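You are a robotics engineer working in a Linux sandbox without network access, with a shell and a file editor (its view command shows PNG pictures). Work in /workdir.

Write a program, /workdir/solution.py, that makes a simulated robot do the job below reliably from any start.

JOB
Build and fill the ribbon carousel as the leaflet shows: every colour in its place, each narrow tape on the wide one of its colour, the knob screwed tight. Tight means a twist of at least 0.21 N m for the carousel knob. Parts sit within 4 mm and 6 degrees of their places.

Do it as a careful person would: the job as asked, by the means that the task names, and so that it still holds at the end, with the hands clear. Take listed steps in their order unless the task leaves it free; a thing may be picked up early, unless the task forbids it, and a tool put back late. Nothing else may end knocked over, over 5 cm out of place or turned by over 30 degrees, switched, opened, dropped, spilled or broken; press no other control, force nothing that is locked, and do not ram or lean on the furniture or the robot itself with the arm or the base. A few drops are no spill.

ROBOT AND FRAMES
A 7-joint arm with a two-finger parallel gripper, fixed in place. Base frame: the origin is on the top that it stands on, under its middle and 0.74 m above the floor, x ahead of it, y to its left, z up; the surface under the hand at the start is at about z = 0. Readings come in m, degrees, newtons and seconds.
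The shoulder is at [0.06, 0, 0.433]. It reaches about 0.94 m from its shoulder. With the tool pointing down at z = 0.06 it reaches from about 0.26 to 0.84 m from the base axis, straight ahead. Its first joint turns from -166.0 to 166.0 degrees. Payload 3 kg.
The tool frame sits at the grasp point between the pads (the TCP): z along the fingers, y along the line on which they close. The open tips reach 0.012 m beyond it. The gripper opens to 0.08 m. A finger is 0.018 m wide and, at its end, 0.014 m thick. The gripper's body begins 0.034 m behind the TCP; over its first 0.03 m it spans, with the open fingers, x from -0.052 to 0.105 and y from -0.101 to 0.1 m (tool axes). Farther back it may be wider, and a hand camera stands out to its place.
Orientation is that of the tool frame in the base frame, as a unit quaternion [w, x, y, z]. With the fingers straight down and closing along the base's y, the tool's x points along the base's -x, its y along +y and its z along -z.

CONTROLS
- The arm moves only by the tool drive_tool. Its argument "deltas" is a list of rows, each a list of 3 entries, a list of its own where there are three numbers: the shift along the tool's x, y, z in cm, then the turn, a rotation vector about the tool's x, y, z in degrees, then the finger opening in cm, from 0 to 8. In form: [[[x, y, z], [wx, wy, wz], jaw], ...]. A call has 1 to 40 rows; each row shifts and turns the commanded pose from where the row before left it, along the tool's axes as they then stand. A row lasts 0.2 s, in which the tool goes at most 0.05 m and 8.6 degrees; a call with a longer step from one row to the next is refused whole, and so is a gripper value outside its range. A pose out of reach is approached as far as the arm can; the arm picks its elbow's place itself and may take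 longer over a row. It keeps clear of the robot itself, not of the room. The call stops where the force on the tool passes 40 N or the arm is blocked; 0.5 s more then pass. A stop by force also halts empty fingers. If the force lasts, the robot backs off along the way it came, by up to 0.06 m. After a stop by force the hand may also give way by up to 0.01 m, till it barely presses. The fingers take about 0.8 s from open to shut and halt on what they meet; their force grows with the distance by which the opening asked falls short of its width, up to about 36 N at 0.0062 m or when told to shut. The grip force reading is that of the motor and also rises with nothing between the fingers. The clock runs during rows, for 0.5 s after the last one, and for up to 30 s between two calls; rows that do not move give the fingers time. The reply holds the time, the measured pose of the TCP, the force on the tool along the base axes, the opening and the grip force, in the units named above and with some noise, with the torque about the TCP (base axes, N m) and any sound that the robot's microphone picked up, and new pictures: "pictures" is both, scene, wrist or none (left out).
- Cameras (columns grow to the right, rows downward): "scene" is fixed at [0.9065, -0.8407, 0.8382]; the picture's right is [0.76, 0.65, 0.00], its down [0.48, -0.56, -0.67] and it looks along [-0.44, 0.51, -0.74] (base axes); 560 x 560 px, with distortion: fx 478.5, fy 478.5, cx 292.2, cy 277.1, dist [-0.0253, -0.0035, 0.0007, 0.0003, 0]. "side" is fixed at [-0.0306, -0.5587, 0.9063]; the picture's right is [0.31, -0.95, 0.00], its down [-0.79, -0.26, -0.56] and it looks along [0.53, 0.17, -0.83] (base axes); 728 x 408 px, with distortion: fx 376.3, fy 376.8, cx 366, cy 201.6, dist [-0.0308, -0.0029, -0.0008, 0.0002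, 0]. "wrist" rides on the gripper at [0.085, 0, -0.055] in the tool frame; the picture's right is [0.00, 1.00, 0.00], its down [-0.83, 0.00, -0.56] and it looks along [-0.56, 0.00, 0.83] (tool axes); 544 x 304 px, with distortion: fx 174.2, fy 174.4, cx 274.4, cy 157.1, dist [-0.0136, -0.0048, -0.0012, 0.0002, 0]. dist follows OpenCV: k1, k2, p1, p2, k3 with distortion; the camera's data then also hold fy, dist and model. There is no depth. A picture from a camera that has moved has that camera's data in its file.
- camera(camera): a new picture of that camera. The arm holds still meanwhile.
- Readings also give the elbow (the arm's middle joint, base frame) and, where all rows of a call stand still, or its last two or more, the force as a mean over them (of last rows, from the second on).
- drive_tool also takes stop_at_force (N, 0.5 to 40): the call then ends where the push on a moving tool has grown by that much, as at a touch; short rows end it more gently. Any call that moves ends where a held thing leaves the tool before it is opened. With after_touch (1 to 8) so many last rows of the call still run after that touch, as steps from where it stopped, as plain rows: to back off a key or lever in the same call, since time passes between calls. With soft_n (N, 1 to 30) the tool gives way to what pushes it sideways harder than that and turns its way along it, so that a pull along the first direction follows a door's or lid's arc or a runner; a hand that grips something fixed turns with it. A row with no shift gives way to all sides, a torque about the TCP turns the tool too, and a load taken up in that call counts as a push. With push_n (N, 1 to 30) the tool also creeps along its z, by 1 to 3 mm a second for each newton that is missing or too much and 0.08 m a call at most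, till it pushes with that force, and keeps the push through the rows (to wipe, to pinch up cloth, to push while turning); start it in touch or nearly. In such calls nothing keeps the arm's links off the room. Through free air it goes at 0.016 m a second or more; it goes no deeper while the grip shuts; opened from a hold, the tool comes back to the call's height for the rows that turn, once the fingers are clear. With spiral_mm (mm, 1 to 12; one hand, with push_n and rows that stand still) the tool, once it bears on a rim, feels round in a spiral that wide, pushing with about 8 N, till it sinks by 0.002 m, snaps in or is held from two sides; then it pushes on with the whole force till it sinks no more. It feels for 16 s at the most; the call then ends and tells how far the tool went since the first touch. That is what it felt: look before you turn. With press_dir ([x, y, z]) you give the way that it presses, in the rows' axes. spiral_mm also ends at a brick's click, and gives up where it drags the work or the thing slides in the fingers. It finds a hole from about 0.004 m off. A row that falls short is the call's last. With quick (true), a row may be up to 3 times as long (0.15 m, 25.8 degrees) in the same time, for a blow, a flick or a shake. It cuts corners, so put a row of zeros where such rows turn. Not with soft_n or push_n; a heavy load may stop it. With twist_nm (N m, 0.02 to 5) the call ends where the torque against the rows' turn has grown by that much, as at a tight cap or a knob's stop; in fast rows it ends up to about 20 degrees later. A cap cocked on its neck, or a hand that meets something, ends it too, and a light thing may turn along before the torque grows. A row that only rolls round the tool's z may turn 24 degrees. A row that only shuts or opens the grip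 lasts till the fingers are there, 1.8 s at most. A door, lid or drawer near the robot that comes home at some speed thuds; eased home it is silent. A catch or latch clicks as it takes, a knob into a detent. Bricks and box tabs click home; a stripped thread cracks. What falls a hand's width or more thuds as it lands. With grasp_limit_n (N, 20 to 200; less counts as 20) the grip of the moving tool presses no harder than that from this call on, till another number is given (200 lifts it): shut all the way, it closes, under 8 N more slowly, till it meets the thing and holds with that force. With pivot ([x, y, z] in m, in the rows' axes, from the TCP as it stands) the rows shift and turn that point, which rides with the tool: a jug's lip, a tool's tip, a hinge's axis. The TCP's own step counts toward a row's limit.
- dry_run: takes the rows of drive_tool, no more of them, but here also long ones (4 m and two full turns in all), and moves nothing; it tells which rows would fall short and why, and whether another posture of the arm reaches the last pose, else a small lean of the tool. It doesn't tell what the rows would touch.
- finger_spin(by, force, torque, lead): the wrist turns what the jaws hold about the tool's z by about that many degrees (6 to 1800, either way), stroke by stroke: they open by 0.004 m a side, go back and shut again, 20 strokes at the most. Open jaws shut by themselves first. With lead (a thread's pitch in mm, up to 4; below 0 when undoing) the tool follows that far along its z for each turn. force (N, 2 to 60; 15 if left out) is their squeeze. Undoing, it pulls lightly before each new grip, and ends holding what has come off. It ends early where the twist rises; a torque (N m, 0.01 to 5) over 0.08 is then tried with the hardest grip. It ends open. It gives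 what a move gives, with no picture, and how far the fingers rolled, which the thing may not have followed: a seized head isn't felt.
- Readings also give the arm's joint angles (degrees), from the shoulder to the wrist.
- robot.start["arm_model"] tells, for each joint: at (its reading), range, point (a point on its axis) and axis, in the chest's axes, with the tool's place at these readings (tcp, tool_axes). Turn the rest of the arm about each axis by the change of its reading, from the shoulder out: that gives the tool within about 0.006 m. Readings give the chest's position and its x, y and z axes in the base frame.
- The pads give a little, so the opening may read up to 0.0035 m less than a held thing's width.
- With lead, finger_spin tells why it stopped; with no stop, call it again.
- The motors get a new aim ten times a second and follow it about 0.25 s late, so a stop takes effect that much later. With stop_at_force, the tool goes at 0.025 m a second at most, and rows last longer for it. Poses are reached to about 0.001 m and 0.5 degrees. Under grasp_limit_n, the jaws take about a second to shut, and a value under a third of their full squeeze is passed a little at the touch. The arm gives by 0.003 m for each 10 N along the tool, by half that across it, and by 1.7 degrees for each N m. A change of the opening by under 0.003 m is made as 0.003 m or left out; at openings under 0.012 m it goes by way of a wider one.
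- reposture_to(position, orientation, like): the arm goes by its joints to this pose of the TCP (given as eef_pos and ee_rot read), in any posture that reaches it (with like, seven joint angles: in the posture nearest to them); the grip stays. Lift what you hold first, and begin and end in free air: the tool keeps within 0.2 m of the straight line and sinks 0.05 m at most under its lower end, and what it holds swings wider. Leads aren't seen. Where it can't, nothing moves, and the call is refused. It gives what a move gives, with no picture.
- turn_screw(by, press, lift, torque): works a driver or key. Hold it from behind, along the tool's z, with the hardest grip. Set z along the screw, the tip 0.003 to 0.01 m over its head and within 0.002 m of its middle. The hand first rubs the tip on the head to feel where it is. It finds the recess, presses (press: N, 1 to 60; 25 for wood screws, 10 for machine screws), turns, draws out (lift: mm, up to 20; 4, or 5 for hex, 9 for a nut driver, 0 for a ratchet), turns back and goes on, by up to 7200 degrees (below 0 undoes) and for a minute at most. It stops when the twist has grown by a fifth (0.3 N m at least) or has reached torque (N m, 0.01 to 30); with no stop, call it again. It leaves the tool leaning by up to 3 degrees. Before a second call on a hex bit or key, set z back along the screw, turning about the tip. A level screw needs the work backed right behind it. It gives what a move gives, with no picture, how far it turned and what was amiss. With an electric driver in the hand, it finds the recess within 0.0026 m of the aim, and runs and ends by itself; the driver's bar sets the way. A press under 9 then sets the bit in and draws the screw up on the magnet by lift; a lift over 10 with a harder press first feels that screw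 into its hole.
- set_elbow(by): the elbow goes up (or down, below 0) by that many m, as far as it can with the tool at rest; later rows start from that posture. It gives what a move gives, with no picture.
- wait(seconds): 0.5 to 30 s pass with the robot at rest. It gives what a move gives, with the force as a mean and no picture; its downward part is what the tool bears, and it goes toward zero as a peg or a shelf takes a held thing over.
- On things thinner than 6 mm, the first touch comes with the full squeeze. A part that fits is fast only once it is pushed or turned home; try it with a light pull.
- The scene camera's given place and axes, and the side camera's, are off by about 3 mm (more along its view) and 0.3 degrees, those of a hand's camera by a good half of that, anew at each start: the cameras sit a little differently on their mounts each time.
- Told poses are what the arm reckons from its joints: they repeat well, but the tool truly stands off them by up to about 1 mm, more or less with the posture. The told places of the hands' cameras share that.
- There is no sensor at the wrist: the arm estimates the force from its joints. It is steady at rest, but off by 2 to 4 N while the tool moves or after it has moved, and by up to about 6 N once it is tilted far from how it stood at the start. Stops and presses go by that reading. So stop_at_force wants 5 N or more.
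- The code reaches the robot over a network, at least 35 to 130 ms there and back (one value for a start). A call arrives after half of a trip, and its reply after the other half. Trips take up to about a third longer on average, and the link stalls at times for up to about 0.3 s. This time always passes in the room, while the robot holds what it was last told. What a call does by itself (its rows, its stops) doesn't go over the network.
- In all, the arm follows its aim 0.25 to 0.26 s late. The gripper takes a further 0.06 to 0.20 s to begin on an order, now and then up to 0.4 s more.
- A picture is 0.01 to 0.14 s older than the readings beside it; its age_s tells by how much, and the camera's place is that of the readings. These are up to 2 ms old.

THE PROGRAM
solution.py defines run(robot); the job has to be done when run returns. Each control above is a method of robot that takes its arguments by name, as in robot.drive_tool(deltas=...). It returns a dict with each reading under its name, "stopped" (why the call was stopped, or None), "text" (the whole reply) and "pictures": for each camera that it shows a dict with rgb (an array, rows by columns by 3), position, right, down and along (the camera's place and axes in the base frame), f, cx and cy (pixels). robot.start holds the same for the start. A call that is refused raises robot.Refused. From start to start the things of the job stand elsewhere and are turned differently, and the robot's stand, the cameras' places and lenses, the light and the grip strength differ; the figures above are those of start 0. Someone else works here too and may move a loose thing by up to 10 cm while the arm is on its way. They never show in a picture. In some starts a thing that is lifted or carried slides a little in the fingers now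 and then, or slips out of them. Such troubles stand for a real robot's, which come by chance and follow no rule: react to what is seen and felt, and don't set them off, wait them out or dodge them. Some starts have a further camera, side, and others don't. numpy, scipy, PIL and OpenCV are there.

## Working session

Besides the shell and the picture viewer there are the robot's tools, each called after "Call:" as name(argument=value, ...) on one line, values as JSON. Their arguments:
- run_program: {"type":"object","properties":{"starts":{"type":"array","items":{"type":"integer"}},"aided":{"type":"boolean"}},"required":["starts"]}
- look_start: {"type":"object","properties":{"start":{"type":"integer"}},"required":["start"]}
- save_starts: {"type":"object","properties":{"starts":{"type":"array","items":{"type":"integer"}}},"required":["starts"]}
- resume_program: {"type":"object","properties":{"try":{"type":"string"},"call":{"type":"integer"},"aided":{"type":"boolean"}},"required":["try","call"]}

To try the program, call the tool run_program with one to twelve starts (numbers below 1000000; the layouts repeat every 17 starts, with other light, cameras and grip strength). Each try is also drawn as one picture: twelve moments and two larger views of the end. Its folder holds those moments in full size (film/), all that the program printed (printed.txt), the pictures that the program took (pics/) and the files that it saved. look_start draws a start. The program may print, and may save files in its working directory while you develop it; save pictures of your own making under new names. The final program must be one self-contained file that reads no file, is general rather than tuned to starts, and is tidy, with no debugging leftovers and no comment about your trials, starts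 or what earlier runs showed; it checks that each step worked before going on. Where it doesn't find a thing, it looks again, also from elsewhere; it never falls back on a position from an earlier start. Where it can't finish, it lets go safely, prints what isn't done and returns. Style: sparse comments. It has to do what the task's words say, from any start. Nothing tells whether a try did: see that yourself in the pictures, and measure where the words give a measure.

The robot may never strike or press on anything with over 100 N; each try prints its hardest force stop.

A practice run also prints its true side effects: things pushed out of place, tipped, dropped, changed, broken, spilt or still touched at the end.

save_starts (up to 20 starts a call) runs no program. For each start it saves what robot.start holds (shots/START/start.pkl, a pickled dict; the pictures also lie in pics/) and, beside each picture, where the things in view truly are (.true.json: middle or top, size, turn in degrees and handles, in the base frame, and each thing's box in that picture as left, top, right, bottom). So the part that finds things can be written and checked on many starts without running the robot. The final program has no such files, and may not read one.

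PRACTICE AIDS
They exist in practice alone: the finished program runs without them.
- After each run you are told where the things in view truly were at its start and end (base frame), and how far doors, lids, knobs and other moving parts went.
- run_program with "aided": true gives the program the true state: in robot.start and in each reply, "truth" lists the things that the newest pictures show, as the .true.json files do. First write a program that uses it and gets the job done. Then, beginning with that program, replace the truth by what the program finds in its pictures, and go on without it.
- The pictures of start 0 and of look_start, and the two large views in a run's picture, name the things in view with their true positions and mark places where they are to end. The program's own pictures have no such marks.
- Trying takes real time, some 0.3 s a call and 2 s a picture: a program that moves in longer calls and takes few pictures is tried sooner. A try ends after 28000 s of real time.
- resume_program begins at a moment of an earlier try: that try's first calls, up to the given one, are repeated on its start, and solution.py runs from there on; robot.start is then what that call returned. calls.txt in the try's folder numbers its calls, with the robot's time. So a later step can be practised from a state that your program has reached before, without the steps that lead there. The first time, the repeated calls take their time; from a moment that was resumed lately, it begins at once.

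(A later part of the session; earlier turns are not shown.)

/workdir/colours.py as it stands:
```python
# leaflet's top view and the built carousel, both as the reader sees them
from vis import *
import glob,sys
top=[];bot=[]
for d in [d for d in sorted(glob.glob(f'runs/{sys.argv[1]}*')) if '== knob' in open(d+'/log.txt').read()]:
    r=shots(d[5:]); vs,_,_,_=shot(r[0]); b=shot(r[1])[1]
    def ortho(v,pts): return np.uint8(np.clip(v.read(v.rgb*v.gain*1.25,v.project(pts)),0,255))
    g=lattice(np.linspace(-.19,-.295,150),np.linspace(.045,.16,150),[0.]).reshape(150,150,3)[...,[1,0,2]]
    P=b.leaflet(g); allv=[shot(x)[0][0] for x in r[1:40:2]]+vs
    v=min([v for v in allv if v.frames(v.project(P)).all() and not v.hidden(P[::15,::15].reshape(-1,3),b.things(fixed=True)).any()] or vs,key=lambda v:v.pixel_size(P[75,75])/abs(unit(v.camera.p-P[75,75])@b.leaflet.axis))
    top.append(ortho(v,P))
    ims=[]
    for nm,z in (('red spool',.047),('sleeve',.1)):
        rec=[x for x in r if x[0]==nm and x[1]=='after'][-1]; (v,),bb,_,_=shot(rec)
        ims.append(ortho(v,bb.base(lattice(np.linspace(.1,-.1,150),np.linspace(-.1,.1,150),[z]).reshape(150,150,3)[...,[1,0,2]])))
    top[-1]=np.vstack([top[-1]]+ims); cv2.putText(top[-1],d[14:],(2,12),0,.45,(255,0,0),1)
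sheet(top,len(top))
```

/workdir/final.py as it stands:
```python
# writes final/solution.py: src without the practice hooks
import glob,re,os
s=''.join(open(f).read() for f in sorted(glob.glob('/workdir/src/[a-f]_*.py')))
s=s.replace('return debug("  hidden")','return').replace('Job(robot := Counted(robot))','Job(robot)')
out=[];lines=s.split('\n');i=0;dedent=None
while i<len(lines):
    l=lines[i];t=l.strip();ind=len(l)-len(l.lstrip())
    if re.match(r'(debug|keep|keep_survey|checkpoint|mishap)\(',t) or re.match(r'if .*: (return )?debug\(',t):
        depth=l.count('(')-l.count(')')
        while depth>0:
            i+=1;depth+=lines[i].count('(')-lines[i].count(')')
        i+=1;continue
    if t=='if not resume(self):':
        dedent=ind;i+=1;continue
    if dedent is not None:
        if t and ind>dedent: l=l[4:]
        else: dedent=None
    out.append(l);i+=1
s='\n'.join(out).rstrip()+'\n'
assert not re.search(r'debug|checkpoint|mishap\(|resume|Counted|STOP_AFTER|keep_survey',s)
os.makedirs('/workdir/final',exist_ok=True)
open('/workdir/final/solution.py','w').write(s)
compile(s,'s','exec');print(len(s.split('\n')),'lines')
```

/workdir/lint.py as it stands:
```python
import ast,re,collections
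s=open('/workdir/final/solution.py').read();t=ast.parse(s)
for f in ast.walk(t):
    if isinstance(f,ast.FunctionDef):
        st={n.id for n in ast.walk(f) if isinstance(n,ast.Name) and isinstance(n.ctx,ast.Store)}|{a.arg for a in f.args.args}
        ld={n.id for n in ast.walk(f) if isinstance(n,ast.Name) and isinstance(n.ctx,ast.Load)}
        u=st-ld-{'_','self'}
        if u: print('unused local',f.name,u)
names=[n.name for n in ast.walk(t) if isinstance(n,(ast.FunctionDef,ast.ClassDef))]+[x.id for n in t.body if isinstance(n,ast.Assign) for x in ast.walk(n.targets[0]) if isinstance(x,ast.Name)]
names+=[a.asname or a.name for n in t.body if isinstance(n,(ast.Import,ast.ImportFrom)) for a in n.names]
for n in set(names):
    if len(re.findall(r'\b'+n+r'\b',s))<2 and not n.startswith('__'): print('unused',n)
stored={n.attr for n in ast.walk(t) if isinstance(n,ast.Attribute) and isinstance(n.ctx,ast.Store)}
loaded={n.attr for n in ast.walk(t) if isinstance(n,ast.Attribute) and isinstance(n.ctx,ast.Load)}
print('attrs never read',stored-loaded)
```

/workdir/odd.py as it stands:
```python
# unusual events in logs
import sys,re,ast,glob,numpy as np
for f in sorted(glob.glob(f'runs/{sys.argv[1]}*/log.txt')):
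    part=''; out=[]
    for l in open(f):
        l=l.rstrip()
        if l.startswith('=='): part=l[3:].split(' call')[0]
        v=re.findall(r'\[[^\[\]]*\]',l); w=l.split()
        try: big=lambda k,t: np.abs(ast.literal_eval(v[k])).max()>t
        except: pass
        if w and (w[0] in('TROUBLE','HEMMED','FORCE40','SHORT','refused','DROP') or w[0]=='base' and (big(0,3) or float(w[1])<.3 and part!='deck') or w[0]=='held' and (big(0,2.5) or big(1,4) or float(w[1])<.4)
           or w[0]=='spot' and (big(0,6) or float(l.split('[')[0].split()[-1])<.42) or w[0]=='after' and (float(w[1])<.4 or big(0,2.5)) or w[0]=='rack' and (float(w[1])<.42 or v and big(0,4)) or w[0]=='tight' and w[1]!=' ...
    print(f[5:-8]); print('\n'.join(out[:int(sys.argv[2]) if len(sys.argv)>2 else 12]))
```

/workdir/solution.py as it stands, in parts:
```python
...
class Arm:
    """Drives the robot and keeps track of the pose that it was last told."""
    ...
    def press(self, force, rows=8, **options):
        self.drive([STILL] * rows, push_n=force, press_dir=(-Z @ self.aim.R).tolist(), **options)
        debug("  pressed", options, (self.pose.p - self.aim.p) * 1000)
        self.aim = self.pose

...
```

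Call:
run_program(starts=[77,78,79,80,81,82,83,84,85,86,87,88])

```text
start 77: the program ran to its end; ended at 739 s after 357 calls; force stops 0; side effects: none; picture: runs/040_start77/film.png
truly, at the start (base frame, m): spool dowel middle [0.545, -0.06, 0.038], turned 45.0 degrees; ribbon spool middle [0.609, -0.076, 0.022], turned -76.0 degrees; spool dowel middle [0.577, -0.029, 0.038], turned 45.0 degrees; ribbon spool middle [0.614, 0.178, 0.022], turned 45.0 degrees; spool dowel middle [0.608, 0.003, 0.038], turned 45.0 degrees; ribbon spool middle [0.55, 0.242, 0.022], turned 45.0 degrees; spool dowel middle [0.64, 0.035, 0.038], turned 45.0 degrees; ribbon spool middle [0.496, -0.075, 0.022], turned 46.0 degrees; carousel deck middle [0.264, -0.094, 0.035], turned 45.0 degrees; wide washi tape roll middle [0.687, 0.359, 0.022], turned 86.0 degrees; narrow washi tape roll middle [0.39, -0.252, 0.017], turned -154.0 degrees; wide washi tape roll middle [0.392, -0.004, 0.022], turned 168.0 degrees; narrow washi tape roll middle [0.744, 0.075, 0.017], turned -117.0 degrees; wide washi tape roll middle [0.575, 0.367, 0.018], turned 12.0 degrees; narrow washi tape roll middle [0.791, 0.34, 0.014], turned -148.0 degrees; wide washi tape roll middle [0.828, 0.261, 0.022], turned 80.0 degrees
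truly, at the end (base frame, m): spool dowel middle [0.527, 0.141, 0.044], turned 62.0 degrees; ribbon spool middle [0.527, 0.142, 0.044], turned -111.0 degrees; spool dowel middle [0.439, 0.141, 0.044], turned -55.0 degrees; ribbon spool middle [0.439, 0.14, 0.044], turned -21.0 degrees; spool dowel middle [0.439, 0.053, 0.044], turned 59.0 degrees; ribbon spool middle [0.438, 0.052, 0.044], turned -1.0 degrees; spool dowel middle [0.527, 0.053, 0.044], turned 160.0 degrees; ribbon spool middle [0.527, 0.052, 0.044], turned 90.0 degrees; carousel deck middle [0.483, 0.097, 0.088], turned 135.0 degrees; wide washi tape roll middle [0.484, 0.151, 0.081], turned 21.0 degrees; narrow washi tape roll middle [0.483, 0.152, 0.101], turned 180.0 degrees; wide washi tape roll middle [0.429, 0.097, 0.081], turned 133.0 degrees; narrow washi tape roll middle [0.429, 0.098, 0.101], turned 168.0 degrees; wide washi tape roll middle [0.483, 0.044, 0.082], turned -5.0 degrees; narrow washi tape roll middle [0.484, 0.044, 0.102], turned -47.0 degrees; wide washi tape roll middle [0.538, 0.097, 0.082], turned -166.0 degrees
The carousel is built and its knob is tight.

start 78: the program ran to its end; ended at 795 s after 375 calls; force stops 0; side effects: none; picture: runs/040_start78/film.png
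truly, at the start (base frame, m): spool dowel middle [0.428, -0.458, 0.038], turned 90.0 degrees; ribbon spool middle [0.253, -0.538, 0.022], turned 15.0 degrees; spool dowel middle [0.428, -0.413, 0.038], turned 90.0 degrees; ribbon spool middle [0.465, -0.169, 0.022], turned -71.0 degrees; spool dowel middle [0.428, -0.368, 0.038], turned 90.0 degrees; ribbon spool middle [0.218, -0.24, 0.022], turned 90.0 degrees; spool dowel middle [0.428, -0.323, 0.038], turned 90.0 degrees; ribbon spool middle [0.486, -0.62, 0.022], turned 34.0 degrees; carousel deck middle [0.253, -0.68, 0.035], turned 90.0 degrees; wide washi tape roll middle [0.479, -0.327, 0.022], turned -42.0 degrees; narrow washi tape roll middle [0.401, -0.548, 0.017], turned 140.0 degrees; wide washi tape roll middle [0.506, -0.48, 0.018], turned 137.0 degrees; narrow washi tape roll middle [0.218, -0.16, 0.017], turned 90.0 degrees; wide washi tape roll middle [0.352, -0.173, 0.022], turned 148.0 degrees; narrow washi tape roll middle [0.28, -0.107, 0.017], turned 177.0 degrees; wide washi tape roll middle [0.216, 0.0, 0.019], turned 15.0 degrees
truly, at the end (base frame, m): spool dowel middle [0.272, -0.329, 0.044], turned -94.0 degrees; ribbon spool middle [0.271, -0.329, 0.044], turned -94.0 degrees; spool dowel middle [0.21, -0.391, 0.044], turned 95.0 degrees; ribbon spool middle [0.21, -0.391, 0.044], turned -101.0 degrees; spool dowel middle [0.273, -0.453, 0.044], turned -178.0 degrees; ribbon spool middle [0.272, -0.453, 0.044], turned -90.0 degrees; spool dowel middle [0.334, -0.39, 0.044], turned -79.0 degrees; ribbon spool middle [0.334, -0.389, 0.044], turned -46.0 degrees; carousel deck middle [0.273, -0.391, 0.088], turned 92.0 degrees; wide washi tape roll middle [0.234, -0.354, 0.081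], turned -81.0 degrees; narrow washi tape roll middle [0.234, -0.355, 0.101], turned 153.0 degrees; wide washi tape roll middle [0.236, -0.43, 0.081], turned 132.0 degrees; narrow washi tape roll middle [0.236, -0.43, 0.101], turned 162.0 degrees; wide washi tape roll middle [0.312, -0.428, 0.082], turned 119.0 degrees; narrow washi tape roll middle [0.313, -0.427, 0.102], turned 28.0 degrees; wide washi tape roll middle [0.311, -0.351, 0.081], turned -17.0 degrees
The carousel is built and its knob is tight.

start 79: the program ran to its end; ended at 778 s after 362 calls; force stops 0; side effects: none; picture: runs/040_start79/film.png
truly, at the start (base frame, m): spool dowel middle [0.545, -0.06, 0.038], turned 45.0 degrees; ribbon spool middle [0.348, 0.0, 0.022], turned 146.0 degrees; spool dowel middle [0.577, -0.029, 0.038], turned 45.0 degrees; ribbon spool middle [0.663, -0.025, 0.022], turned 60.0 degrees; spool dowel middle [0.608, 0.003, 0.038], turned 45.0 degrees; ribbon spool middle [0.759, 0.221, 0.022], turned 144.0 degrees; spool dowel middle [0.64, 0.035, 0.038], turned 45.0 degrees; ribbon spool middle [0.614, -0.08, 0.022], turned 40.0 degrees; carousel deck middle [0.264, -0.094, 0.035], turned 45.0 degrees; wide washi tape roll middle [0.762, 0.093, 0.022], turned 112.0 degrees; narrow washi tape roll middle [0.557, 0.226, 0.017], turned -20.0 degrees; wide washi tape roll middle [0.511, -0.172, 0.022], turned -21.0 degrees; narrow washi tape roll middle [0.783, 0.345, 0.014], turned -35.0 degrees; wide washi tape roll middle [0.693, 0.386, 0.022], turned -33.0 degrees; narrow washi tape roll middle [0.647, 0.272, 0.017], turned 33.0 degrees; wide washi tape roll middle [0.665, 0.072, 0.022], turned -131.0 degrees
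truly, at the end (base frame, m): spool dowel middle [0.526, 0.141, 0.044], turned 138.0 degrees; ribbon spool middle [0.525, 0.141, 0.044], turned 142.0 degrees; spool dowel middle [0.439, 0.14, 0.044], turned -137.0 degrees; ribbon spool middle [0.438, 0.139, 0.044], turned 74.0 degrees; spool dowel middle [0.439, 0.052, 0.044], turned 59.0 degrees; ribbon spool middle [0.439, 0.052, 0.044], turned 99.0 degrees; spool dowel middle [0.527, 0.053, 0.044], turned 67.0 degrees; ribbon spool middle [0.527, 0.052, 0.044], turned 55.0 degrees; carousel deck middle [0.483, 0.096, 0.088], turned 136.0 degrees; wide washi tape roll middle [0.481, 0.15, 0.081], turned 78.0 degrees; narrow washi tape roll middle [0.481, 0.15, 0.101], turned -13.0 degrees; wide washi tape roll middle [0.428, 0.094, 0.081], turned 5.0 degrees; narrow washi tape roll middle [0.429, 0.094, 0.101], turned -111.0 degrees; wide washi tape roll middle [0.483, 0.042, 0.082], turned -78.0 degrees; narrow washi tape roll middle [0.483, 0.042, 0.102], turned -32.0 degrees; wide washi tape roll middle [0.536, 0.098, 0.081], turned -15.0 degrees
The carousel is built and its knob is tight.

start 80: the program ran to its end; ended at 744 s after 361 calls; force stops 0; side effects: none; picture: runs/040_start80/film.png
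truly, at the start (base frame, m): spool dowel middle [0.478, 0.292, 0.038], turned 90.0 degrees; ribbon spool middle [0.549, 0.348, 0.021], turned 51.0 degrees; spool dowel middle [0.478, 0.337, 0.038], turned 90.0 degrees; ribbon spool middle [0.358, 0.51, 0.022], turned 90.0 degrees; spool dowel middle [0.478, 0.382, 0.038], turned 90.0 degrees; ribbon spool middle [0.262, 0.571, 0.022], turned 112.0 degrees; spool dowel middle [0.478, 0.427, 0.038], turned 90.0 degrees; ribbon spool middle [0.529, 0.113, 0.022], turned 35.0 degrees; carousel deck middle [0.308, 0.103, 0.035], turned 7.0 degrees; wide washi tape roll middle [0.364, 0.603, 0.022], turned 25.0 degrees; narrow washi tape roll middle [0.346, 0.229, 0.017], turned 83.0 degrees; wide washi tape roll middle [0.52, 0.242, 0.022], turned -43.0 degrees; narrow washi tape roll middle [0.237, 0.735, 0.017], turned -106.0 degrees; wide washi tape roll middle [0.296, 0.646, 0.022], turned -90.0 degrees; narrow washi tape roll middle [0.514, 0.568, 0.017], turned 179.0 degrees; wide washi tape roll middle [0.551, 0.502, 0.019], turned 1.0 degrees
truly, at the end (base frame, m): spool dowel middle [0.324, 0.422, 0.044], turned -179.0 degrees; ribbon spool middle [0.324, 0.422, 0.044], turned -101.0 degrees; spool dowel middle [0.263, 0.358, 0.044], turned -79.0 degrees; ribbon spool middle [0.263, 0.357, 0.044], turned 13.0 degrees; spool dowel middle [0.326, 0.298, 0.044], turned 104.0 degrees; ribbon spool middle [0.327, 0.298, 0.044], turned 44.0 degrees; spool dowel middle [0.387, 0.361, 0.044], turned -145.0 degrees; ribbon spool middle [0.388, 0.361, 0.044], turned 55.0 degrees; carousel deck middle [0.325, 0.36, 0.088], turned 1.0 degrees; wide washi tape roll middle [0.286, 0.397, 0.081], turned -14.0 degrees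; narrow washi tape roll middle [0.286, 0.397, 0.101], turned -35.0 degrees; wide washi tape roll middle [0.288, 0.321, 0.082], turned -53.0 degrees; narrow washi tape roll middle [0.288, 0.321, 0.102], turned -154.0 degrees; wide washi tape roll middle [0.364, 0.323, 0.082], turned -158.0 degrees; narrow washi tape roll middle [0.364, 0.323, 0.102], turned 80.0 degrees; wide washi tape roll middle [0.363, 0.399, 0.081], turned 22.0 degrees
The carousel is built and its knob is tight.

start 81: the program ran to its end; ended at 935 s after 416 calls; force stops 0; side effects: none; picture: runs/040_start81/film.png
truly, at the start (base frame, m): spool dowel middle [0.443, -0.428, 0.038], turned 0.0 degrees; ribbon spool middle [0.36, -0.218, 0.022], turned 0.0 degrees; spool dowel middle [0.488, -0.428, 0.038], turned 0.0 degrees; ribbon spool middle [0.67, -0.503, 0.02], turned -104.0 degrees; spool dowel middle [0.533, -0.428, 0.038], turned 0.0 degrees; ribbon spool middle [0.774, -0.322, 0.022], turned 23.0 degrees; spool dowel middle [0.578, -0.428, 0.038], turned 0.0 degrees; ribbon spool middle [0.482, -0.504, 0.019], turned -1.0 degrees; carousel deck middle [0.22, -0.253, 0.035], turned 0.0 degrees; wide washi tape roll middle [0.686, -0.309, 0.022], turned -30.0 degrees; narrow washi tape roll middle [0.381, -0.501, 0.014], turned -60.0 degrees; wide washi tape roll middle [0.274, -0.487, 0.022], turned -67.0 degrees; narrow washi tape roll middle [0.748, -0.233, 0.017], turned -91.0 degrees; wide washi tape roll middle [0.854, -0.285, 0.022], turned 83.0 degrees; narrow washi tape roll middle [0.676, -0.411, 0.017], turned 48.0 degrees; wide washi tape roll middle [0.359, -0.324, 0.022], turned 120.0 degrees
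truly, at the end (base frame, m): spool dowel middle [0.57, -0.272, 0.044], turned -18.0 degrees; ribbon spool middle [0.571, -0.273, 0.044], turned 174.0 degrees; spool dowel middle [0.508, -0.211, 0.044], turned 16.0 degrees; ribbon spool middle [0.508, -0.211, 0.044], turned -163.0 degrees; spool dowel middle [0.446, -0.274, 0.044], turned 92.0 degrees; ribbon spool middle [0.446, -0.275, 0.044], turned -25.0 degrees; spool dowel middle [0.509, -0.335, 0.044], turned 110.0 degrees; ribbon spool middle [0.509, -0.335, 0.044], turned 21.0 degrees; carousel deck middle [0.509, -0.273, 0.088], turned 0.0 degrees; wide washi tape roll middle [0.546, -0.235, 0.081], turned -81.0 degrees; narrow washi tape roll middle [0.546, -0.235, 0.101], turned -73.0 degrees; wide washi tape roll middle [0.47, -0.235, 0.081], turned -15.0 degrees; narrow washi tape roll middle [0.471, -0.236, 0.101], turned 168.0 degrees; wide washi tape roll middle [0.471, -0.311, 0.081], turned -175.0 degrees; narrow washi tape roll middle [0.471, -0.311, 0.101], turned 127.0 degrees; wide washi tape roll middle [0.548, -0.31, 0.082], turned 160.0 degrees
The carousel is built and its knob is tight.

start 82: the program ran to its end; ended at 753 s after 355 calls; force stops 0; side effects: none; picture: runs/040_start82/film.png
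truly, at the start (base frame, m): spool dowel middle [0.342, -0.478, 0.038], turned 0.0 degrees; ribbon spool middle [0.049, -0.447, 0.022], turned 179.0 degrees; spool dowel middle [0.387, -0.478, 0.038], turned 0.0 degrees; ribbon spool middle [0.462, -0.55, 0.02], turned 17.0 degrees; spool dowel middle [0.432, -0.478, 0.038], turned 0.0 degrees; ribbon spool middle [0.747, -0.44, 0.022], turned 3.0 degrees; spool dowel middle [0.477, -0.478, 0.038], turned 0.0 degrees; ribbon spool middle [0.26, -0.358, 0.022], turned 0.0 degrees; carousel deck middle [0.12, -0.303, 0.035], turned 0.0 degrees; wide washi tape roll middle [0.626, -0.403, 0.022], turned -18.0 degrees; narrow washi tape roll middle [0.252, -0.277, 0.017], turned -128.0 degrees; wide washi tape roll middle [0.284, -0.56, 0.018], turned 57.0 degrees; narrow washi tape roll middle [0.568, -0.245, 0.017], turned -7.0 degrees; wide washi tape roll middle [0.769, -0.233, 0.022], turned 58.0 degrees; narrow washi tape roll middle [0.647, -0.515, 0.017], turned -14.0 degrees; wide washi tape roll middle [0.559, -0.523, 0.022], turned -96.0 degrees
truly, at the end (base frame, m): spool dowel middle [0.471, -0.323, 0.044], turned 81.0 degrees; ribbon spool middle [0.471, -0.322, 0.044], turned 19.0 degrees; spool dowel middle [0.409, -0.261, 0.044], turned 176.0 degrees; ribbon spool middle [0.41, -0.261, 0.044], turned -154.0 degrees; spool dowel middle [0.348, -0.324, 0.044], turned 5.0 degrees; ribbon spool middle [0.348, -0.323, 0.044], turned 92.0 degrees; spool dowel middle [0.41, -0.386, 0.044], turned 126.0 degrees; ribbon spool middle [0.409, -0.386, 0.044], turned 30.0 degrees; carousel deck middle [0.41, -0.324, 0.088], turned 0.0 degrees; wide washi tape roll middle [0.448, -0.285, 0.081], turned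 -168.0 degrees; narrow washi tape roll middle [0.447, -0.285, 0.101], turned 172.0 degrees; wide washi tape roll middle [0.372, -0.286, 0.081], turned -44.0 degrees; narrow washi tape roll middle [0.372, -0.287, 0.101], turned -78.0 degrees; wide washi tape roll middle [0.371, -0.362, 0.081], turned -23.0 degrees; narrow washi tape roll middle [0.371, -0.363, 0.101], turned -115.0 degrees; wide washi tape roll middle [0.448, -0.363, 0.081], turned -106.0 degrees
The carousel is built and its knob is tight.

start 83: the program ran to its end; ended at 827 s after 375 calls; force stops 0; side effects: none; picture: runs/040_start83/film.png
truly, at the start (base frame, m): spool dowel middle [0.58, -0.025, 0.038], turned 45.0 degrees; ribbon spool middle [0.374, 0.073, 0.022], turned 178.0 degrees; spool dowel middle [0.612, 0.007, 0.038], turned 45.0 degrees; ribbon spool middle [0.591, 0.286, 0.022], turned 48.0 degrees; spool dowel middle [0.644, 0.039, 0.038], turned 45.0 degrees; ribbon spool middle [0.629, 0.419, 0.019], turned 126.0 degrees; spool dowel middle [0.676, 0.07, 0.038], turned 45.0 degrees; ribbon spool middle [0.415, -0.233, 0.022], turned 59.0 degrees; carousel deck middle [0.299, -0.059, 0.035], turned 45.0 degrees; wide washi tape roll middle [0.783, 0.345, 0.022], turned -70.0 degrees; narrow washi tape roll middle [0.423, 0.001, 0.017], turned -154.0 degrees; wide washi tape roll middle [0.484, -0.176, 0.022], turned 17.0 degrees; narrow washi tape roll middle [0.731, 0.222, 0.017], turned 130.0 degrees; wide washi tape roll middle [0.807, 0.249, 0.022], turned 93.0 degrees; narrow washi tape roll middle [0.622, -0.048, 0.017], turned 122.0 degrees; wide washi tape roll middle [0.563, -0.112, 0.022], turned -13.0 degrees
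truly, at the end (base frame, m): spool dowel middle [0.561, 0.175, 0.044], turned 135.0 degrees; ribbon spool middle [0.562, 0.174, 0.044], turned 23.0 degrees; spool dowel middle [0.473, 0.174, 0.044], turned -136.0 degrees; ribbon spool middle [0.472, 0.174, 0.044], turned -17.0 degrees; spool dowel middle [0.474, 0.086, 0.044], turned 65.0 degrees; ribbon spool middle [0.474, 0.086, 0.044], turned 7.0 degrees; spool dowel middle [0.562, 0.088, 0.044], turned 170.0 degrees; ribbon spool middle [0.562, 0.087, 0.044], turned 74.0 degrees; carousel deck middle [0.518, 0.131, 0.088], turned 46.0 degrees; wide washi tape roll middle [0.517, 0.184, 0.081], turned -146.0 degrees; narrow washi tape roll middle [0.517, 0.185, 0.101], turned 131.0 degrees; wide washi tape roll middle [0.463, 0.13, 0.081], turned 11.0 degrees; narrow washi tape roll middle [0.463, 0.13, 0.101], turned 74.0 degrees; wide washi tape roll middle [0.518, 0.077, 0.082], turned 90.0 degrees; narrow washi tape roll middle [0.518, 0.077, 0.102], turned 78.0 degrees; wide washi tape roll middle [0.571, 0.131, 0.082], turned -8.0 degrees
The carousel is built and its knob is tight.

start 84: the program ran to its end; ended at 763 s after 360 calls; force stops 0; side effects: none; picture: runs/040_start84/film.png
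truly, at the start (base frame, m): spool dowel middle [0.428, 0.342, 0.038], turned 90.0 degrees; ribbon spool middle [0.218, 0.26, 0.022], turned 90.0 degrees; spool dowel middle [0.428, 0.387, 0.038], turned 90.0 degrees; ribbon spool middle [0.484, 0.467, 0.022], turned 174.0 degrees; spool dowel middle [0.428, 0.432, 0.038], turned 90.0 degrees; ribbon spool middle [0.483, 0.589, 0.022], turned 105.0 degrees; spool dowel middle [0.428, 0.477, 0.038], turned 90.0 degrees; ribbon spool middle [0.296, 0.255, 0.022], turned -32.0 degrees; carousel deck middle [0.253, 0.12, 0.035], turned 90.0 degrees; wide washi tape roll middle [0.452, 0.727, 0.022], turned 88.0 degrees; narrow washi tape roll middle [0.504, 0.26, 0.014], turned 169.0 degrees; wide washi tape roll middle [0.405, 0.033, 0.022], turned 125.0 degrees; narrow washi tape roll middle [0.157, 0.758, 0.015], turned -85.0 degrees; wide washi tape roll middle [0.325, 0.673, 0.022], turned -150.0 degrees; narrow washi tape roll middle [0.217, 0.624, 0.017], turned 17.0 degrees; wide washi tape roll middle [0.314, 0.797, 0.02], turned -16.0 degrees
truly, at the end (base frame, m): spool dowel middle [0.273, 0.471, 0.044], turned -180.0 degrees; ribbon spool middle [0.274, 0.471, 0.044], turned 120.0 degrees; spool dowel middle [0.212, 0.409, 0.044], turned -98.0 degrees; ribbon spool middle [0.211, 0.408, 0.044], turned 46.0 degrees; spool dowel middle [0.275, 0.347, 0.044], turned 95.0 degrees; ribbon spool middle [0.275, 0.347, 0.044], turned 86.0 degrees; spool dowel middle [0.336, 0.41, 0.044], turned -144.0 degrees; ribbon spool middle [0.336, 0.41, 0.044], turned -21.0 degrees; carousel deck middle [0.274, 0.41, 0.088], turned 90.0 degrees; wide washi tape roll middle [0.235, 0.448, 0.081], turned -60.0 degrees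; narrow washi tape roll middle [0.235, 0.448, 0.101], turned 114.0 degrees; wide washi tape roll middle [0.236, 0.371, 0.081], turned 46.0 degrees; narrow washi tape roll middle [0.237, 0.372, 0.101], turned 92.0 degrees; wide washi tape roll middle [0.313, 0.373, 0.082], turned 129.0 degrees; narrow washi tape roll middle [0.313, 0.372, 0.102], turned -54.0 degrees; wide washi tape roll middle [0.312, 0.448, 0.081], turned 134.0 degrees
The carousel is built and its knob is tight.

start 85: the program ran to its end; ended at 843 s after 390 calls; force stops 0; side effects: none; picture: runs/040_start85/film.png
truly, at the start (base frame, m): spool dowel middle [0.392, -0.478, 0.038], turned 0.0 degrees; ribbon spool middle [0.31, -0.268, 0.022], turned 0.0 degrees; spool dowel middle [0.437, -0.478, 0.038], turned 0.0 degrees; ribbon spool middle [0.591, -0.438, 0.022], turned -89.0 degrees; spool dowel middle [0.482, -0.478, 0.038], turned 0.0 degrees; ribbon spool middle [0.61, -0.268, 0.022], turned 0.0 degrees; spool dowel middle [0.527, -0.478, 0.038], turned 0.0 degrees; ribbon spool middle [0.31, -0.358, 0.022], turned 0.0 degrees; carousel deck middle [0.17, -0.303, 0.035], turned 0.0 degrees; wide washi tape roll middle [0.708, -0.362, 0.022], turned 95.0 degrees; narrow washi tape roll middle [0.336, -0.547, 0.015], turned 96.0 degrees; wide washi tape roll middle [0.151, -0.467, 0.022], turned 151.0 degrees; narrow washi tape roll middle [0.854, -0.263, 0.013], turned 19.0 degrees; wide washi tape roll middle [0.69, -0.241, 0.022], turned -79.0 degrees; narrow washi tape roll middle [0.785, -0.204, 0.014], turned 4.0 degrees; wide washi tape roll middle [0.755, -0.479, 0.022], turned 29.0 degrees
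truly, at the end (base frame, m): spool dowel middle [0.52, -0.324, 0.044], turned 11.0 degrees; ribbon spool middle [0.52, -0.323, 0.044], turned -109.0 degrees; spool dowel middle [0.459, -0.262, 0.044], turned -66.0 degrees; ribbon spool middle [0.458, -0.262, 0.044], turned 144.0 degrees; spool dowel middle [0.396, -0.323, 0.044], turned 10.0 degrees; ribbon spool middle [0.395, -0.324, 0.044], turned -50.0 degrees; spool dowel middle [0.458, -0.385, 0.044], turned 109.0 degrees; ribbon spool middle [0.457, -0.386, 0.044], turned 29.0 degrees; carousel deck middle [0.458, -0.324, 0.088], turned 89.0 degrees; wide washi tape roll middle [0.497, -0.286, 0.081], turned -76.0 degrees; narrow washi tape roll middle [0.496, -0.287, 0.101], turned 25.0 degrees; wide washi tape roll middle [0.42, -0.285, 0.081], turned 100.0 degrees; narrow washi tape roll middle [0.421, -0.285, 0.101], turned 12.0 degrees; wide washi tape roll middle [0.42, -0.362, 0.082], turned -90.0 degrees; narrow washi tape roll middle [0.419, -0.361, 0.102], turned -4.0 degrees; wide washi tape roll middle [0.495, -0.363, 0.082], turned 138.0 degrees
The carousel is built and its knob is tight.

start 86: the program ran to its end; ended at 804 s after 373 calls; force stops 0; side effects: none; picture: runs/040_start86/film.png
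truly, at the start (base frame, m): spool dowel middle [0.428, -0.457, 0.038], turned 90.0 degrees; ribbon spool middle [0.218, -0.54, 0.022], turned 90.0 degrees; spool dowel middle [0.428, -0.412, 0.038], turned 90.0 degrees; ribbon spool middle [0.308, -0.24, 0.022], turned 90.0 degrees; spool dowel middle [0.428, -0.367, 0.038], turned 90.0 degrees; ribbon spool middle [0.228, -0.213, 0.022], turned -37.0 degrees; spool dowel middle [0.428, -0.322, 0.038], turned 90.0 degrees; ribbon spool middle [0.507, -0.506, 0.019], turned -66.0 degrees; carousel deck middle [0.253, -0.68, 0.035], turned 90.0 degrees; wide washi tape roll middle [0.483, -0.181, 0.022], turned -120.0 degrees; narrow washi tape roll middle [0.485, -0.386, 0.017], turned 142.0 degrees; wide washi tape roll middle [0.383, -0.566, 0.022], turned 175.0 degrees; narrow washi tape roll middle [0.374, -0.04, 0.017], turned -162.0 degrees; wide washi tape roll middle [0.479, -0.088, 0.022], turned 151.0 degrees; narrow washi tape roll middle [0.337, -0.167, 0.017], turned 131.0 degrees; wide washi tape roll middle [0.429, -0.262, 0.022], turned -113.0 degrees
truly, at the end (base frame, m): spool dowel middle [0.272, -0.328, 0.044], turned -100.0 degrees; ribbon spool middle [0.272, -0.328, 0.044], turned -29.0 degrees; spool dowel middle [0.211, -0.391, 0.044], turned 96.0 degrees; ribbon spool middle [0.211, -0.391, 0.044], turned 30.0 degrees; spool dowel middle [0.274, -0.452, 0.044], turned -172.0 degrees; ribbon spool middle [0.274, -0.452, 0.044], turned -166.0 degrees; spool dowel middle [0.335, -0.389, 0.044], turned -78.0 degrees; ribbon spool middle [0.335, -0.389, 0.044], turned 174.0 degrees; carousel deck middle [0.273, -0.39, 0.088], turned 92.0 degrees; wide washi tape roll middle [0.234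, -0.353, 0.081], turned 112.0 degrees; narrow washi tape roll middle [0.233, -0.354, 0.101], turned 75.0 degrees; wide washi tape roll middle [0.237, -0.429, 0.081], turned 136.0 degrees; narrow washi tape roll middle [0.237, -0.43, 0.101], turned -20.0 degrees; wide washi tape roll middle [0.313, -0.427, 0.082], turned -87.0 degrees; narrow washi tape roll middle [0.313, -0.426, 0.102], turned 73.0 degrees; wide washi tape roll middle [0.31, -0.351, 0.081], turned -160.0 degrees
The carousel is built and its knob is tight.

start 87: the program ran to its end; ended at 804 s after 406 calls; force stops 0; side effects: none; picture: runs/040_start87/film.png
truly, at the start (base frame, m): spool dowel middle [0.616, 0.01, 0.038], turned 45.0 degrees; ribbon spool middle [0.409, 0.1, 0.022], turned 45.0 degrees; spool dowel middle [0.647, 0.042, 0.038], turned 45.0 degrees; ribbon spool middle [0.81, 0.369, 0.022], turned -119.0 degrees; spool dowel middle [0.679, 0.074, 0.038], turned 45.0 degrees; ribbon spool middle [0.716, 0.207, 0.022], turned 136.0 degrees; spool dowel middle [0.711, 0.106, 0.038], turned 45.0 degrees; ribbon spool middle [0.472, 0.037, 0.022], turned 45.0 degrees; carousel deck middle [0.37, -0.056, 0.035], turned -41.0 degrees; wide washi tape roll middle [0.734, 0.313, 0.022], turned 45.0 degrees; narrow washi tape roll middle [0.576, -0.091, 0.017], turned 96.0 degrees; wide washi tape roll middle [0.503, -0.122, 0.022], turned -94.0 degrees; narrow washi tape roll middle [0.678, 0.468, 0.013], turned 51.0 degrees; wide washi tape roll middle [0.695, 0.377, 0.022], turned -10.0 degrees; narrow washi tape roll middle [0.799, 0.275, 0.017], turned 0.0 degrees; wide washi tape roll middle [0.782, 0.103, 0.022], turned 0.0 degrees
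truly, at the end (base frame, m): spool dowel middle [0.597, 0.212, 0.044], turned -125.0 degrees; ribbon spool middle [0.596, 0.212, 0.044], turned 51.0 degrees; spool dowel middle [0.51, 0.212, 0.044], turned -129.0 degrees; ribbon spool middle [0.509, 0.211, 0.044], turned 22.0 degrees; spool dowel middle [0.51, 0.124, 0.044], turned 53.0 degrees; ribbon spool middle [0.511, 0.123, 0.044], turned 23.0 degrees; spool dowel middle [0.598, 0.124, 0.044], turned -180.0 degrees; ribbon spool middle [0.598, 0.124, 0.044], turned 20.0 degrees; carousel deck middle [0.554, 0.168, 0.088], turned -43.0 degrees; wide washi tape roll middle [0.552, 0.223, 0.082], turned 12.0 degrees; narrow washi tape roll middle [0.553, 0.223, 0.102], turned 61.0 degrees; wide washi tape roll middle [0.5, 0.167, 0.081], turned -57.0 degrees; narrow washi tape roll middle [0.5, 0.167, 0.101], turned -138.0 degrees; wide washi tape roll middle [0.556, 0.115, 0.081], turned -75.0 degrees; narrow washi tape roll middle [0.556, 0.115, 0.101], turned -113.0 degrees; wide washi tape roll middle [0.608, 0.17, 0.081], turned -174.0 degrees
The carousel is built and its knob is tight.

start 88: the program ran to its end; ended at 810 s after 364 calls; force stops 0; side effects: none; picture: runs/040_start88/film.png
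truly, at the start (base frame, m): spool dowel middle [0.545, -0.06, 0.038], turned 45.0 degrees; ribbon spool middle [0.355, -0.007, 0.022], turned -144.0 degrees; spool dowel middle [0.577, -0.029, 0.038], turned 45.0 degrees; ribbon spool middle [0.781, 0.089, 0.022], turned 113.0 degrees; spool dowel middle [0.608, 0.003, 0.038], turned 45.0 degrees; ribbon spool middle [0.579, 0.197, 0.022], turned -124.0 degrees; spool dowel middle [0.64, 0.035, 0.038], turned 45.0 degrees; ribbon spool middle [0.68, 0.0, 0.022], turned -162.0 degrees; carousel deck middle [0.264, -0.094, 0.035], turned 45.0 degrees; wide washi tape roll middle [0.706, 0.294, 0.022], turned -4.0 degrees; narrow washi tape roll middle [0.496, -0.165, 0.017], turned -89.0 degrees; wide washi tape roll middle [0.442, -0.108, 0.022], turned 71.0 degrees; narrow washi tape roll middle [0.65, 0.435, 0.014], turned 122.0 degrees; wide washi tape roll middle [0.559, 0.284, 0.022], turned -66.0 degrees; narrow washi tape roll middle [0.737, 0.202, 0.017], turned -93.0 degrees; wide washi tape roll middle [0.567, -0.122, 0.022], turned -61.0 degrees
truly, at the end (base frame, m): spool dowel middle [0.525, 0.139, 0.044], turned 127.0 degrees; ribbon spool middle [0.526, 0.139, 0.044], turned -138.0 degrees; spool dowel middle [0.438, 0.137, 0.044], turned -120.0 degrees; ribbon spool middle [0.439, 0.138, 0.044], turned 90.0 degrees; spool dowel middle [0.44, 0.049, 0.044], turned 62.0 degrees; ribbon spool middle [0.44, 0.05, 0.044], turned -128.0 degrees; spool dowel middle [0.528, 0.051, 0.044], turned 154.0 degrees; ribbon spool middle [0.528, 0.051, 0.044], turned -175.0 degrees; carousel deck middle [0.482, 0.094, 0.088], turned 136.0 degrees; wide washi tape roll middle [0.481, 0.149, 0.081], turned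 -78.0 degrees; narrow washi tape roll middle [0.482, 0.149, 0.101], turned -84.0 degrees; wide washi tape roll middle [0.429, 0.094, 0.081], turned -34.0 degrees; narrow washi tape roll middle [0.428, 0.094, 0.101], turned 156.0 degrees; wide washi tape roll middle [0.483, 0.04, 0.082], turned -81.0 degrees; narrow washi tape roll middle [0.483, 0.039, 0.102], turned -148.0 degrees; wide washi tape roll middle [0.536, 0.094, 0.082], turned 104.0 degrees
The carousel is built and its knob is tight.
```

```bash
cd /workdir; cp solution.py /tmp/sol_040.py
python3 odd.py 040 | cut -c1-170 | head -90; grep -h -A1 "pressed {}" runs/040*/log.txt | grep pressed; grep -h "wring\|tight" runs/040_*/log.txt | cut -c1-150 | awk '{print $1,$2,$(NF-1),$NF}' | head -40
```

```text
040_start77

040_start78
   dowel 1: held 0.716 [0.12, -0.02, 9.48] [0.01, 0.22, -0.0]
   wide green tape: spot wide green tape 0.11 [8.78, -15.98, 24.88] [0.2239, -0.0204, 0.0315] 92.227
040_start79
   dowel 2: held 0.688 [-0.05, 0.05, 14.18] [0.01, -0.2, -0.0]
040_start80

040_start81
   dowel 1: base 0.809 [-2.93, -3.16, 0.0] -0.011
   dowel 3: base 0.668 [3.78, -0.2, 0.0] 0.258
   dowel 4: base 0.585 [0.5, 3.99, 0.0] -0.108
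   orange spool: base 0.662 [0.12, -4.24, 0.0] 0.508
   red spool: base 0.705 [-1.71, 7.06, 0.0] -0.512
   deck: after 0.538 [3.09, -0.29, 0.52] 0.163
   wide green tape: base 0.547 [3.48, 0.72, 0.0] 0.044
   wide yellow tape: spot sleeve 0.288 [7.76, 3.36, 0.24] [0.8792, -0.2205, 0.0089] 0.018
   wide yellow tape: base 0.547 [-1.6, -4.56, 0.0] 0.448
   wide blue tape: held 0.702 [0.5, -0.45, 14.27] [0.03, -0.4, 0.0]
   narrow green tape: base 0.574 [4.0, 2.98, 0.0] 0.12
   narrow pink tape: base 0.625 [-4.82, -1.52, 0.0] 0.102
040_start82

040_start83
   sleeve: held 0.469 [0.08, 0.08, 3.32] [0.01, -0.07, 0.0]
040_start84

040_start85
   sleeve: held 0.457 [-1.78, -0.1, 1.83] [0.0, -10.03, -0.0]
   sleeve: after 0.257 [-0.7001, -0.052, 0.7662] 0.41
040_start86

040_start87
   teal spool: spot teal spool 0.036 [4.97, -0.11, -0.04] [0.4776, 0.0369, 0.0084] 0.08
040_start88

  pressed {} [-0.11, 0.13, -2.0]
  pressed {} [0.0, 0.0, 0.0]
  pressed {} [0.0, 0.0, 0.0]
  pressed {} [-0.85, 0.08, -0.0]
  pressed {} [0.74, 0.81, -0.0]
  pressed {} [-0.71, -0.11, -0.1]
  pressed {} [0.0, 0.1, 0.0]
  pressed {} [-1.08, -0.44, -0.0]
  pressed {} [0.17, -0.5, -0.0]
  pressed {} [-0.93, -0.04, -0.0]
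  pressed {} [0.2706, -0.4598, 0.5]
  pressed {} [0.11, 0.68, -0.0]
wring 0.273 0.1] 23.9
tight True tight True
wring None -0.27] 23.6
wring 0.273 -0.26] 26.3
tight True tight True
wring None 0.32] 25.4
wring 0.273 -0.1] 26.4
tight True tight True
wring None 0.36] 25.7
wring 0.273 0.01] 21.2
tight True tight True
wring None 0.24] 20.5
wring 0.273 -0.12] 22.1
tight True tight True
wring None 0.34] 22.1
wring 0.273 -0.17] 23.5
tight True tight True
wring None 0.35] 23.2
wring 0.273 -0.35] 23.7
tight True tight True
wring None 0.11] 22.0
wring 0.273 -0.27] 22.6
tight True tight True
wring None 0.39] 22.0
wring 0.273 -0.11] 23.3
tight True tight True
wring None 0.19] 23.3
wring 0.273 -0.18] 26.4
tight True tight True
wring None 0.11] 25.8
wring 0.273 0.25] 20.2
wring 0.241 0.05] 20.5
tight True tight True
wring None 0.35] 19.6
wring 0.273 -0.3] 23.9
tight True tight True
wring None 0.11] 22.9
```

```bash
cd /workdir; ls runs/040_start77/film | tail -4; python3 colours.py 040; cp view/b.png view/c.png
```

```text
08_322s.png
09_424s.png
10_529s.png
11_739s.png
```

View /workdir/view/c.png

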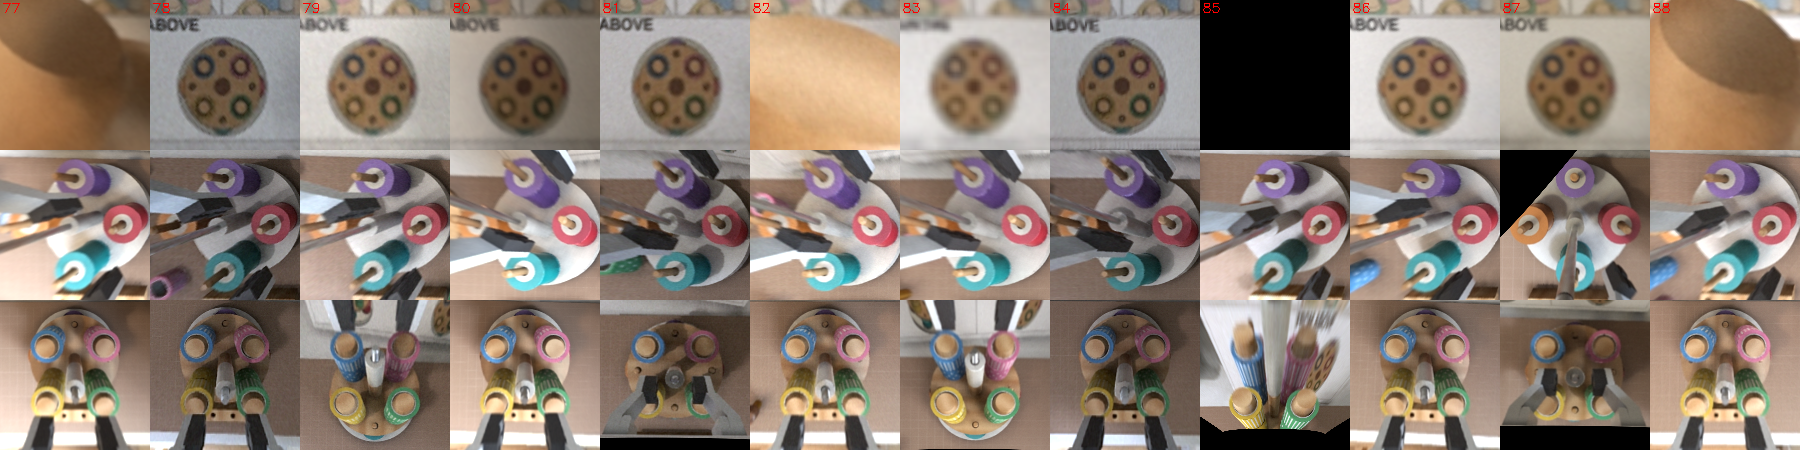

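```bash
cd /workdir; grep -h calibrated runs/040_*/log.txt | cut -c1-220; echo; sed -n '/== knob/,$p' runs/040_start77/log.txt | cut -c1-220; tail -14 runs/040_start77/calls.txt; echo; grep -h "wring" runs/040_*/log.txt | sed 's/stopped in row/row/; s/: the torque.*got//' | cut -c1-200; grep -c "spiral_mm" runs/040_*/log.txt
```

```text
calibrated [-0.16, -0.08, 1.03] [-0.01, 0.08, -0.07] [0.4826, 0.0965, 0.009] [9.45, 6.5, 0.0] [0.74, 0.7, 0.64] [1.02, 1.01, 0.96]
calibrated [-0.94, -0.55, -1.1] [-0.1, 0.15, 0.1] [0.2729, -0.3898, 0.009] [1.05, -6.51, -0.0] [0.69, 0.73, 0.68] [0.92, 0.99, 1.1]
calibrated [0.69, -1.77, 1.18] [-0.208, 0.1124, 0.0897] [0.4819, 0.0967, 0.009] [7.44, -12.01, 0.0] [0.72, 0.63, 0.69] [1.01, 0.99, 0.99]
calibrated [0.76, 1.8, 0.97] [-0.2493, 0.0679, 0.0371] [0.3228, 0.3594, 0.009] [10.35, 5.71, -0.0] [0.7, 0.71, 0.67] [1.07, 1.01, 0.92]
calibrated [-0.71, -0.96, -1.77] [0.03, 0.16, 0.11] [0.5093, -0.2703, 0.009] [8.9, -4.3, -0.0] [0.29, 0.16, 0.69] [0.92, 0.98, 1.11]
calibrated [0.06, -0.36, 2.26] [-0.1015, 0.0717, 0.046] [0.4103, -0.323, 0.009] [0.97, 1.78, 0.01] [0.71, 0.72, 0.64] [1.01, 1.0, 0.98]
calibrated [0.11, -1.1, -3.02] [-0.2352, -0.1721, 0.082] [0.5174, 0.1318, 0.009] [-3.1, -19.89, -0.0] [0.76, 0.66, 0.62] [0.97, 1.02, 1.0]
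calibrated [-0.05, -0.54, 0.1] [-0.2273, 0.1133, 0.0665] [0.2731, 0.4102, 0.009] [5.68, 5.1, 0.0] [0.69, 0.69, 0.7] [0.91, 1.01, 1.1]
calibrated [0.94, 0.34, -4.0] [-0.1, -0.07, -0.08] [0.4594, -0.3227, 0.009] [-12.61, -4.81, -0.01] [0.74, 0.64, 0.67] [0.81, 1.02, 1.27]
calibrated [-0.16, -1.75, 0.55] [0.1, 0.01, 0.01] [0.2732, -0.3892, 0.009] [19.73, -0.5, 0.0] [0.67, 0.72, 0.7] [0.98, 1.01, 1.0]
calibrated [1.93, -0.6, 2.27] [-0.08, 0.09, 0.05] [0.5538, 0.1681, 0.009] [4.14, -8.13, 0.01] [0.73, 0.58, 0.63] [1.01, 1.01, 0.98]
calibrated [2.03, -0.27, 0.21] [-0.09, 0.03, -0.07] [0.4822, 0.0972, 0.009] [0.61, -5.64, 0.0] [0.75, 0.69, 0.66] [1.0, 0.99, 1.0]

== knob call 315 t 520.7
 grasp knob 0.125 [0.0, 0.0, -1.0] 60.0
route 1 [[0.461, -0.213, 0.108]] [-28.0, 27.0, 0.0, 143.0, 0.0, 10.0, 92.0]
  spot knob 0.818 [2.5, 0.19, -0.07] [0.463, -0.2129, 0.0083] 0.023
 grasp knob 0.084 [0.0, 0.0, -1.0] 60.0
  spot knob 0.704 [-0.14, -0.99, 0.26] [0.4629, -0.2139, 0.0086] 0.03
  closed 0.03 0.031 [0.14, -0.0, 25.03]
 berth 0.077 134.543
route 2 [[0.504, -0.057, 0.175], [0.484, 0.097, 0.189]] [13.0, 10.0, -0.0, 150.0, -0.0, 20.0, 59.0]
  held 0.504 [0.5025, 0.3405, 0.222] [0.01, 0.21, -0.0]
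  base 0.624 [-0.25, -0.38, 0.0] -0.088
  gap [-0.25, -0.16, 9.45] 8.5
  gap [-0.25, -0.16, 9.45] 8.5
  pressed {} [-0.11, 0.13, -2.0]
  spin None 1.0, 0.0], [0.0, 0.0, 1.0]] fingers rolled: 720.0 strokes: 6
  spun False 0.514 4.765 [-0.0, -0.0, 0.0]
  spin None 1.0, 0.0], [0.0, 0.0, 1.0]] fingers rolled: 720.0 strokes: 6
  spun False 0.494 2.501 [-0.0, -0.0, 0.0]
  spin None 1.0, 0.0], [0.0, 0.0, 1.0]] fingers rolled: 720.0 strokes: 6
  spun False 0.52 -0.061 [-0.0, -0.0, -0.0]
  spin the twist at the wrist rose to the torque asked for stopped: the twist at the wrist rose to the torque asked for
  spun True 0.484 -0.035 [-0.0, -0.0, 0.0]
  wring 0.273 stopped in row 4: the torque grew by the amount asked; the commanded pose is now the measured one [0.13, -0.22, 0.1] 23.9
  tight True
  wring None None [0.32, 0.06, -0.27] 23.6
  base 0.582 [-0.5, 0.02, 0.0] -0.177
  after 0.593 [-0.3, -0.14, -0.06] 0.082
== end call 356 t 736.8
344 722.7 s camera
345 723.8 s drive_tool
346 725.1 s drive_tool
347 726.6 s drive_tool
348 727.6 s drive_tool
349 728.3 s drive_tool
350 729.7 s drive_tool
351 732.8 s drive_tool
352 733.8 s drive_tool
353 734.9 s drive_tool
354 735.8 s drive_tool
355 736.8 s drive_tool
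356 736.8 s camera
357 738.9 s drive_tool

  wring 0.273 row 4: the torque grew by the amount asked; the commanded pose is now the measured one [0.13, -0.22, 0.1] 23.9
  wring None None [0.32, 0.06, -0.27] 23.6
  wring 0.273 row 3: the torque grew by the amount asked; the commanded pose is now the measured one [0.11, 0.06, -0.26] 26.3
  wring None None [-0.08, 0.19, 0.32] 25.4
  wring 0.273 row 3: the torque grew by the amount asked; the commanded pose is now the measured one [-0.12, -0.28, -0.1] 26.4
  wring None None [-0.12, -0.11, 0.36] 25.7
  wring 0.273 row 3: the torque grew by the amount asked; the commanded pose is now the measured one [-0.28, 0.08, 0.01] 21.2
  wring None None [0.06, 0.27, 0.24] 20.5
  wring 0.273 row 3: the torque grew by the amount asked; the commanded pose is now the measured one [0.0, -0.1, -0.12] 22.1
  wring None None [-0.15, -0.07, 0.34] 22.1
  wring 0.273 row 2: the torque grew by the amount asked; the commanded pose is now the measured one [0.0, 0.17, -0.17] 23.5
  wring None None [-0.03, -0.05, 0.35] 23.2
  wring 0.273 row 12: the torque grew by the amount asked; the commanded pose is now the measured one [0.06, -0.03, -0.35] 23.7
  wring None None [0.18, -0.11, 0.11] 22.0
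  wring 0.273 row 3: the torque grew by the amount asked; the commanded pose is now the measured one [-0.05, -0.12, -0.27] 22.6
  wring None None [0.04, -0.25, 0.39] 22.0
  wring 0.273 row 2: the torque grew by the amount asked; the commanded pose is now the measured one [-0.18, -0.06, -0.11] 23.3
  wring None None [-0.09, -0.2, 0.19] 23.3
  wring 0.273 row 3: the torque grew by the amount asked; the commanded pose is now the measured one [0.22, -0.11, -0.18] 26.4
  wring None None [0.12, 0.02, 0.11] 25.8
  wring 0.273 None [0.01, 0.11, 0.25] 20.2
  wring 0.241 row 3: the torque grew by the amount asked; the commanded pose is now the measured one [0.17, 0.06, 0.05] 20.5
  wring None None [0.0, -0.11, 0.35] 19.6
  wring 0.273 row 2: the torque grew by the amount asked; the commanded pose is now the measured one [-0.22, 0.2, -0.3] 23.9
  wring None None [0.08, 0.17, 0.11] 22.9
runs/040_start77/log.txt:4
runs/040_start78/log.txt:6
runs/040_start79/log.txt:5
runs/040_start80/log.txt:4
runs/040_start81/log.txt:4
runs/040_start82/log.txt:3
runs/040_start83/log.txt:8
runs/040_start84/log.txt:3
runs/040_start85/log.txt:6
runs/040_start86/log.txt:1
runs/040_start87/log.txt:3
runs/040_start88/log.txt:7
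```

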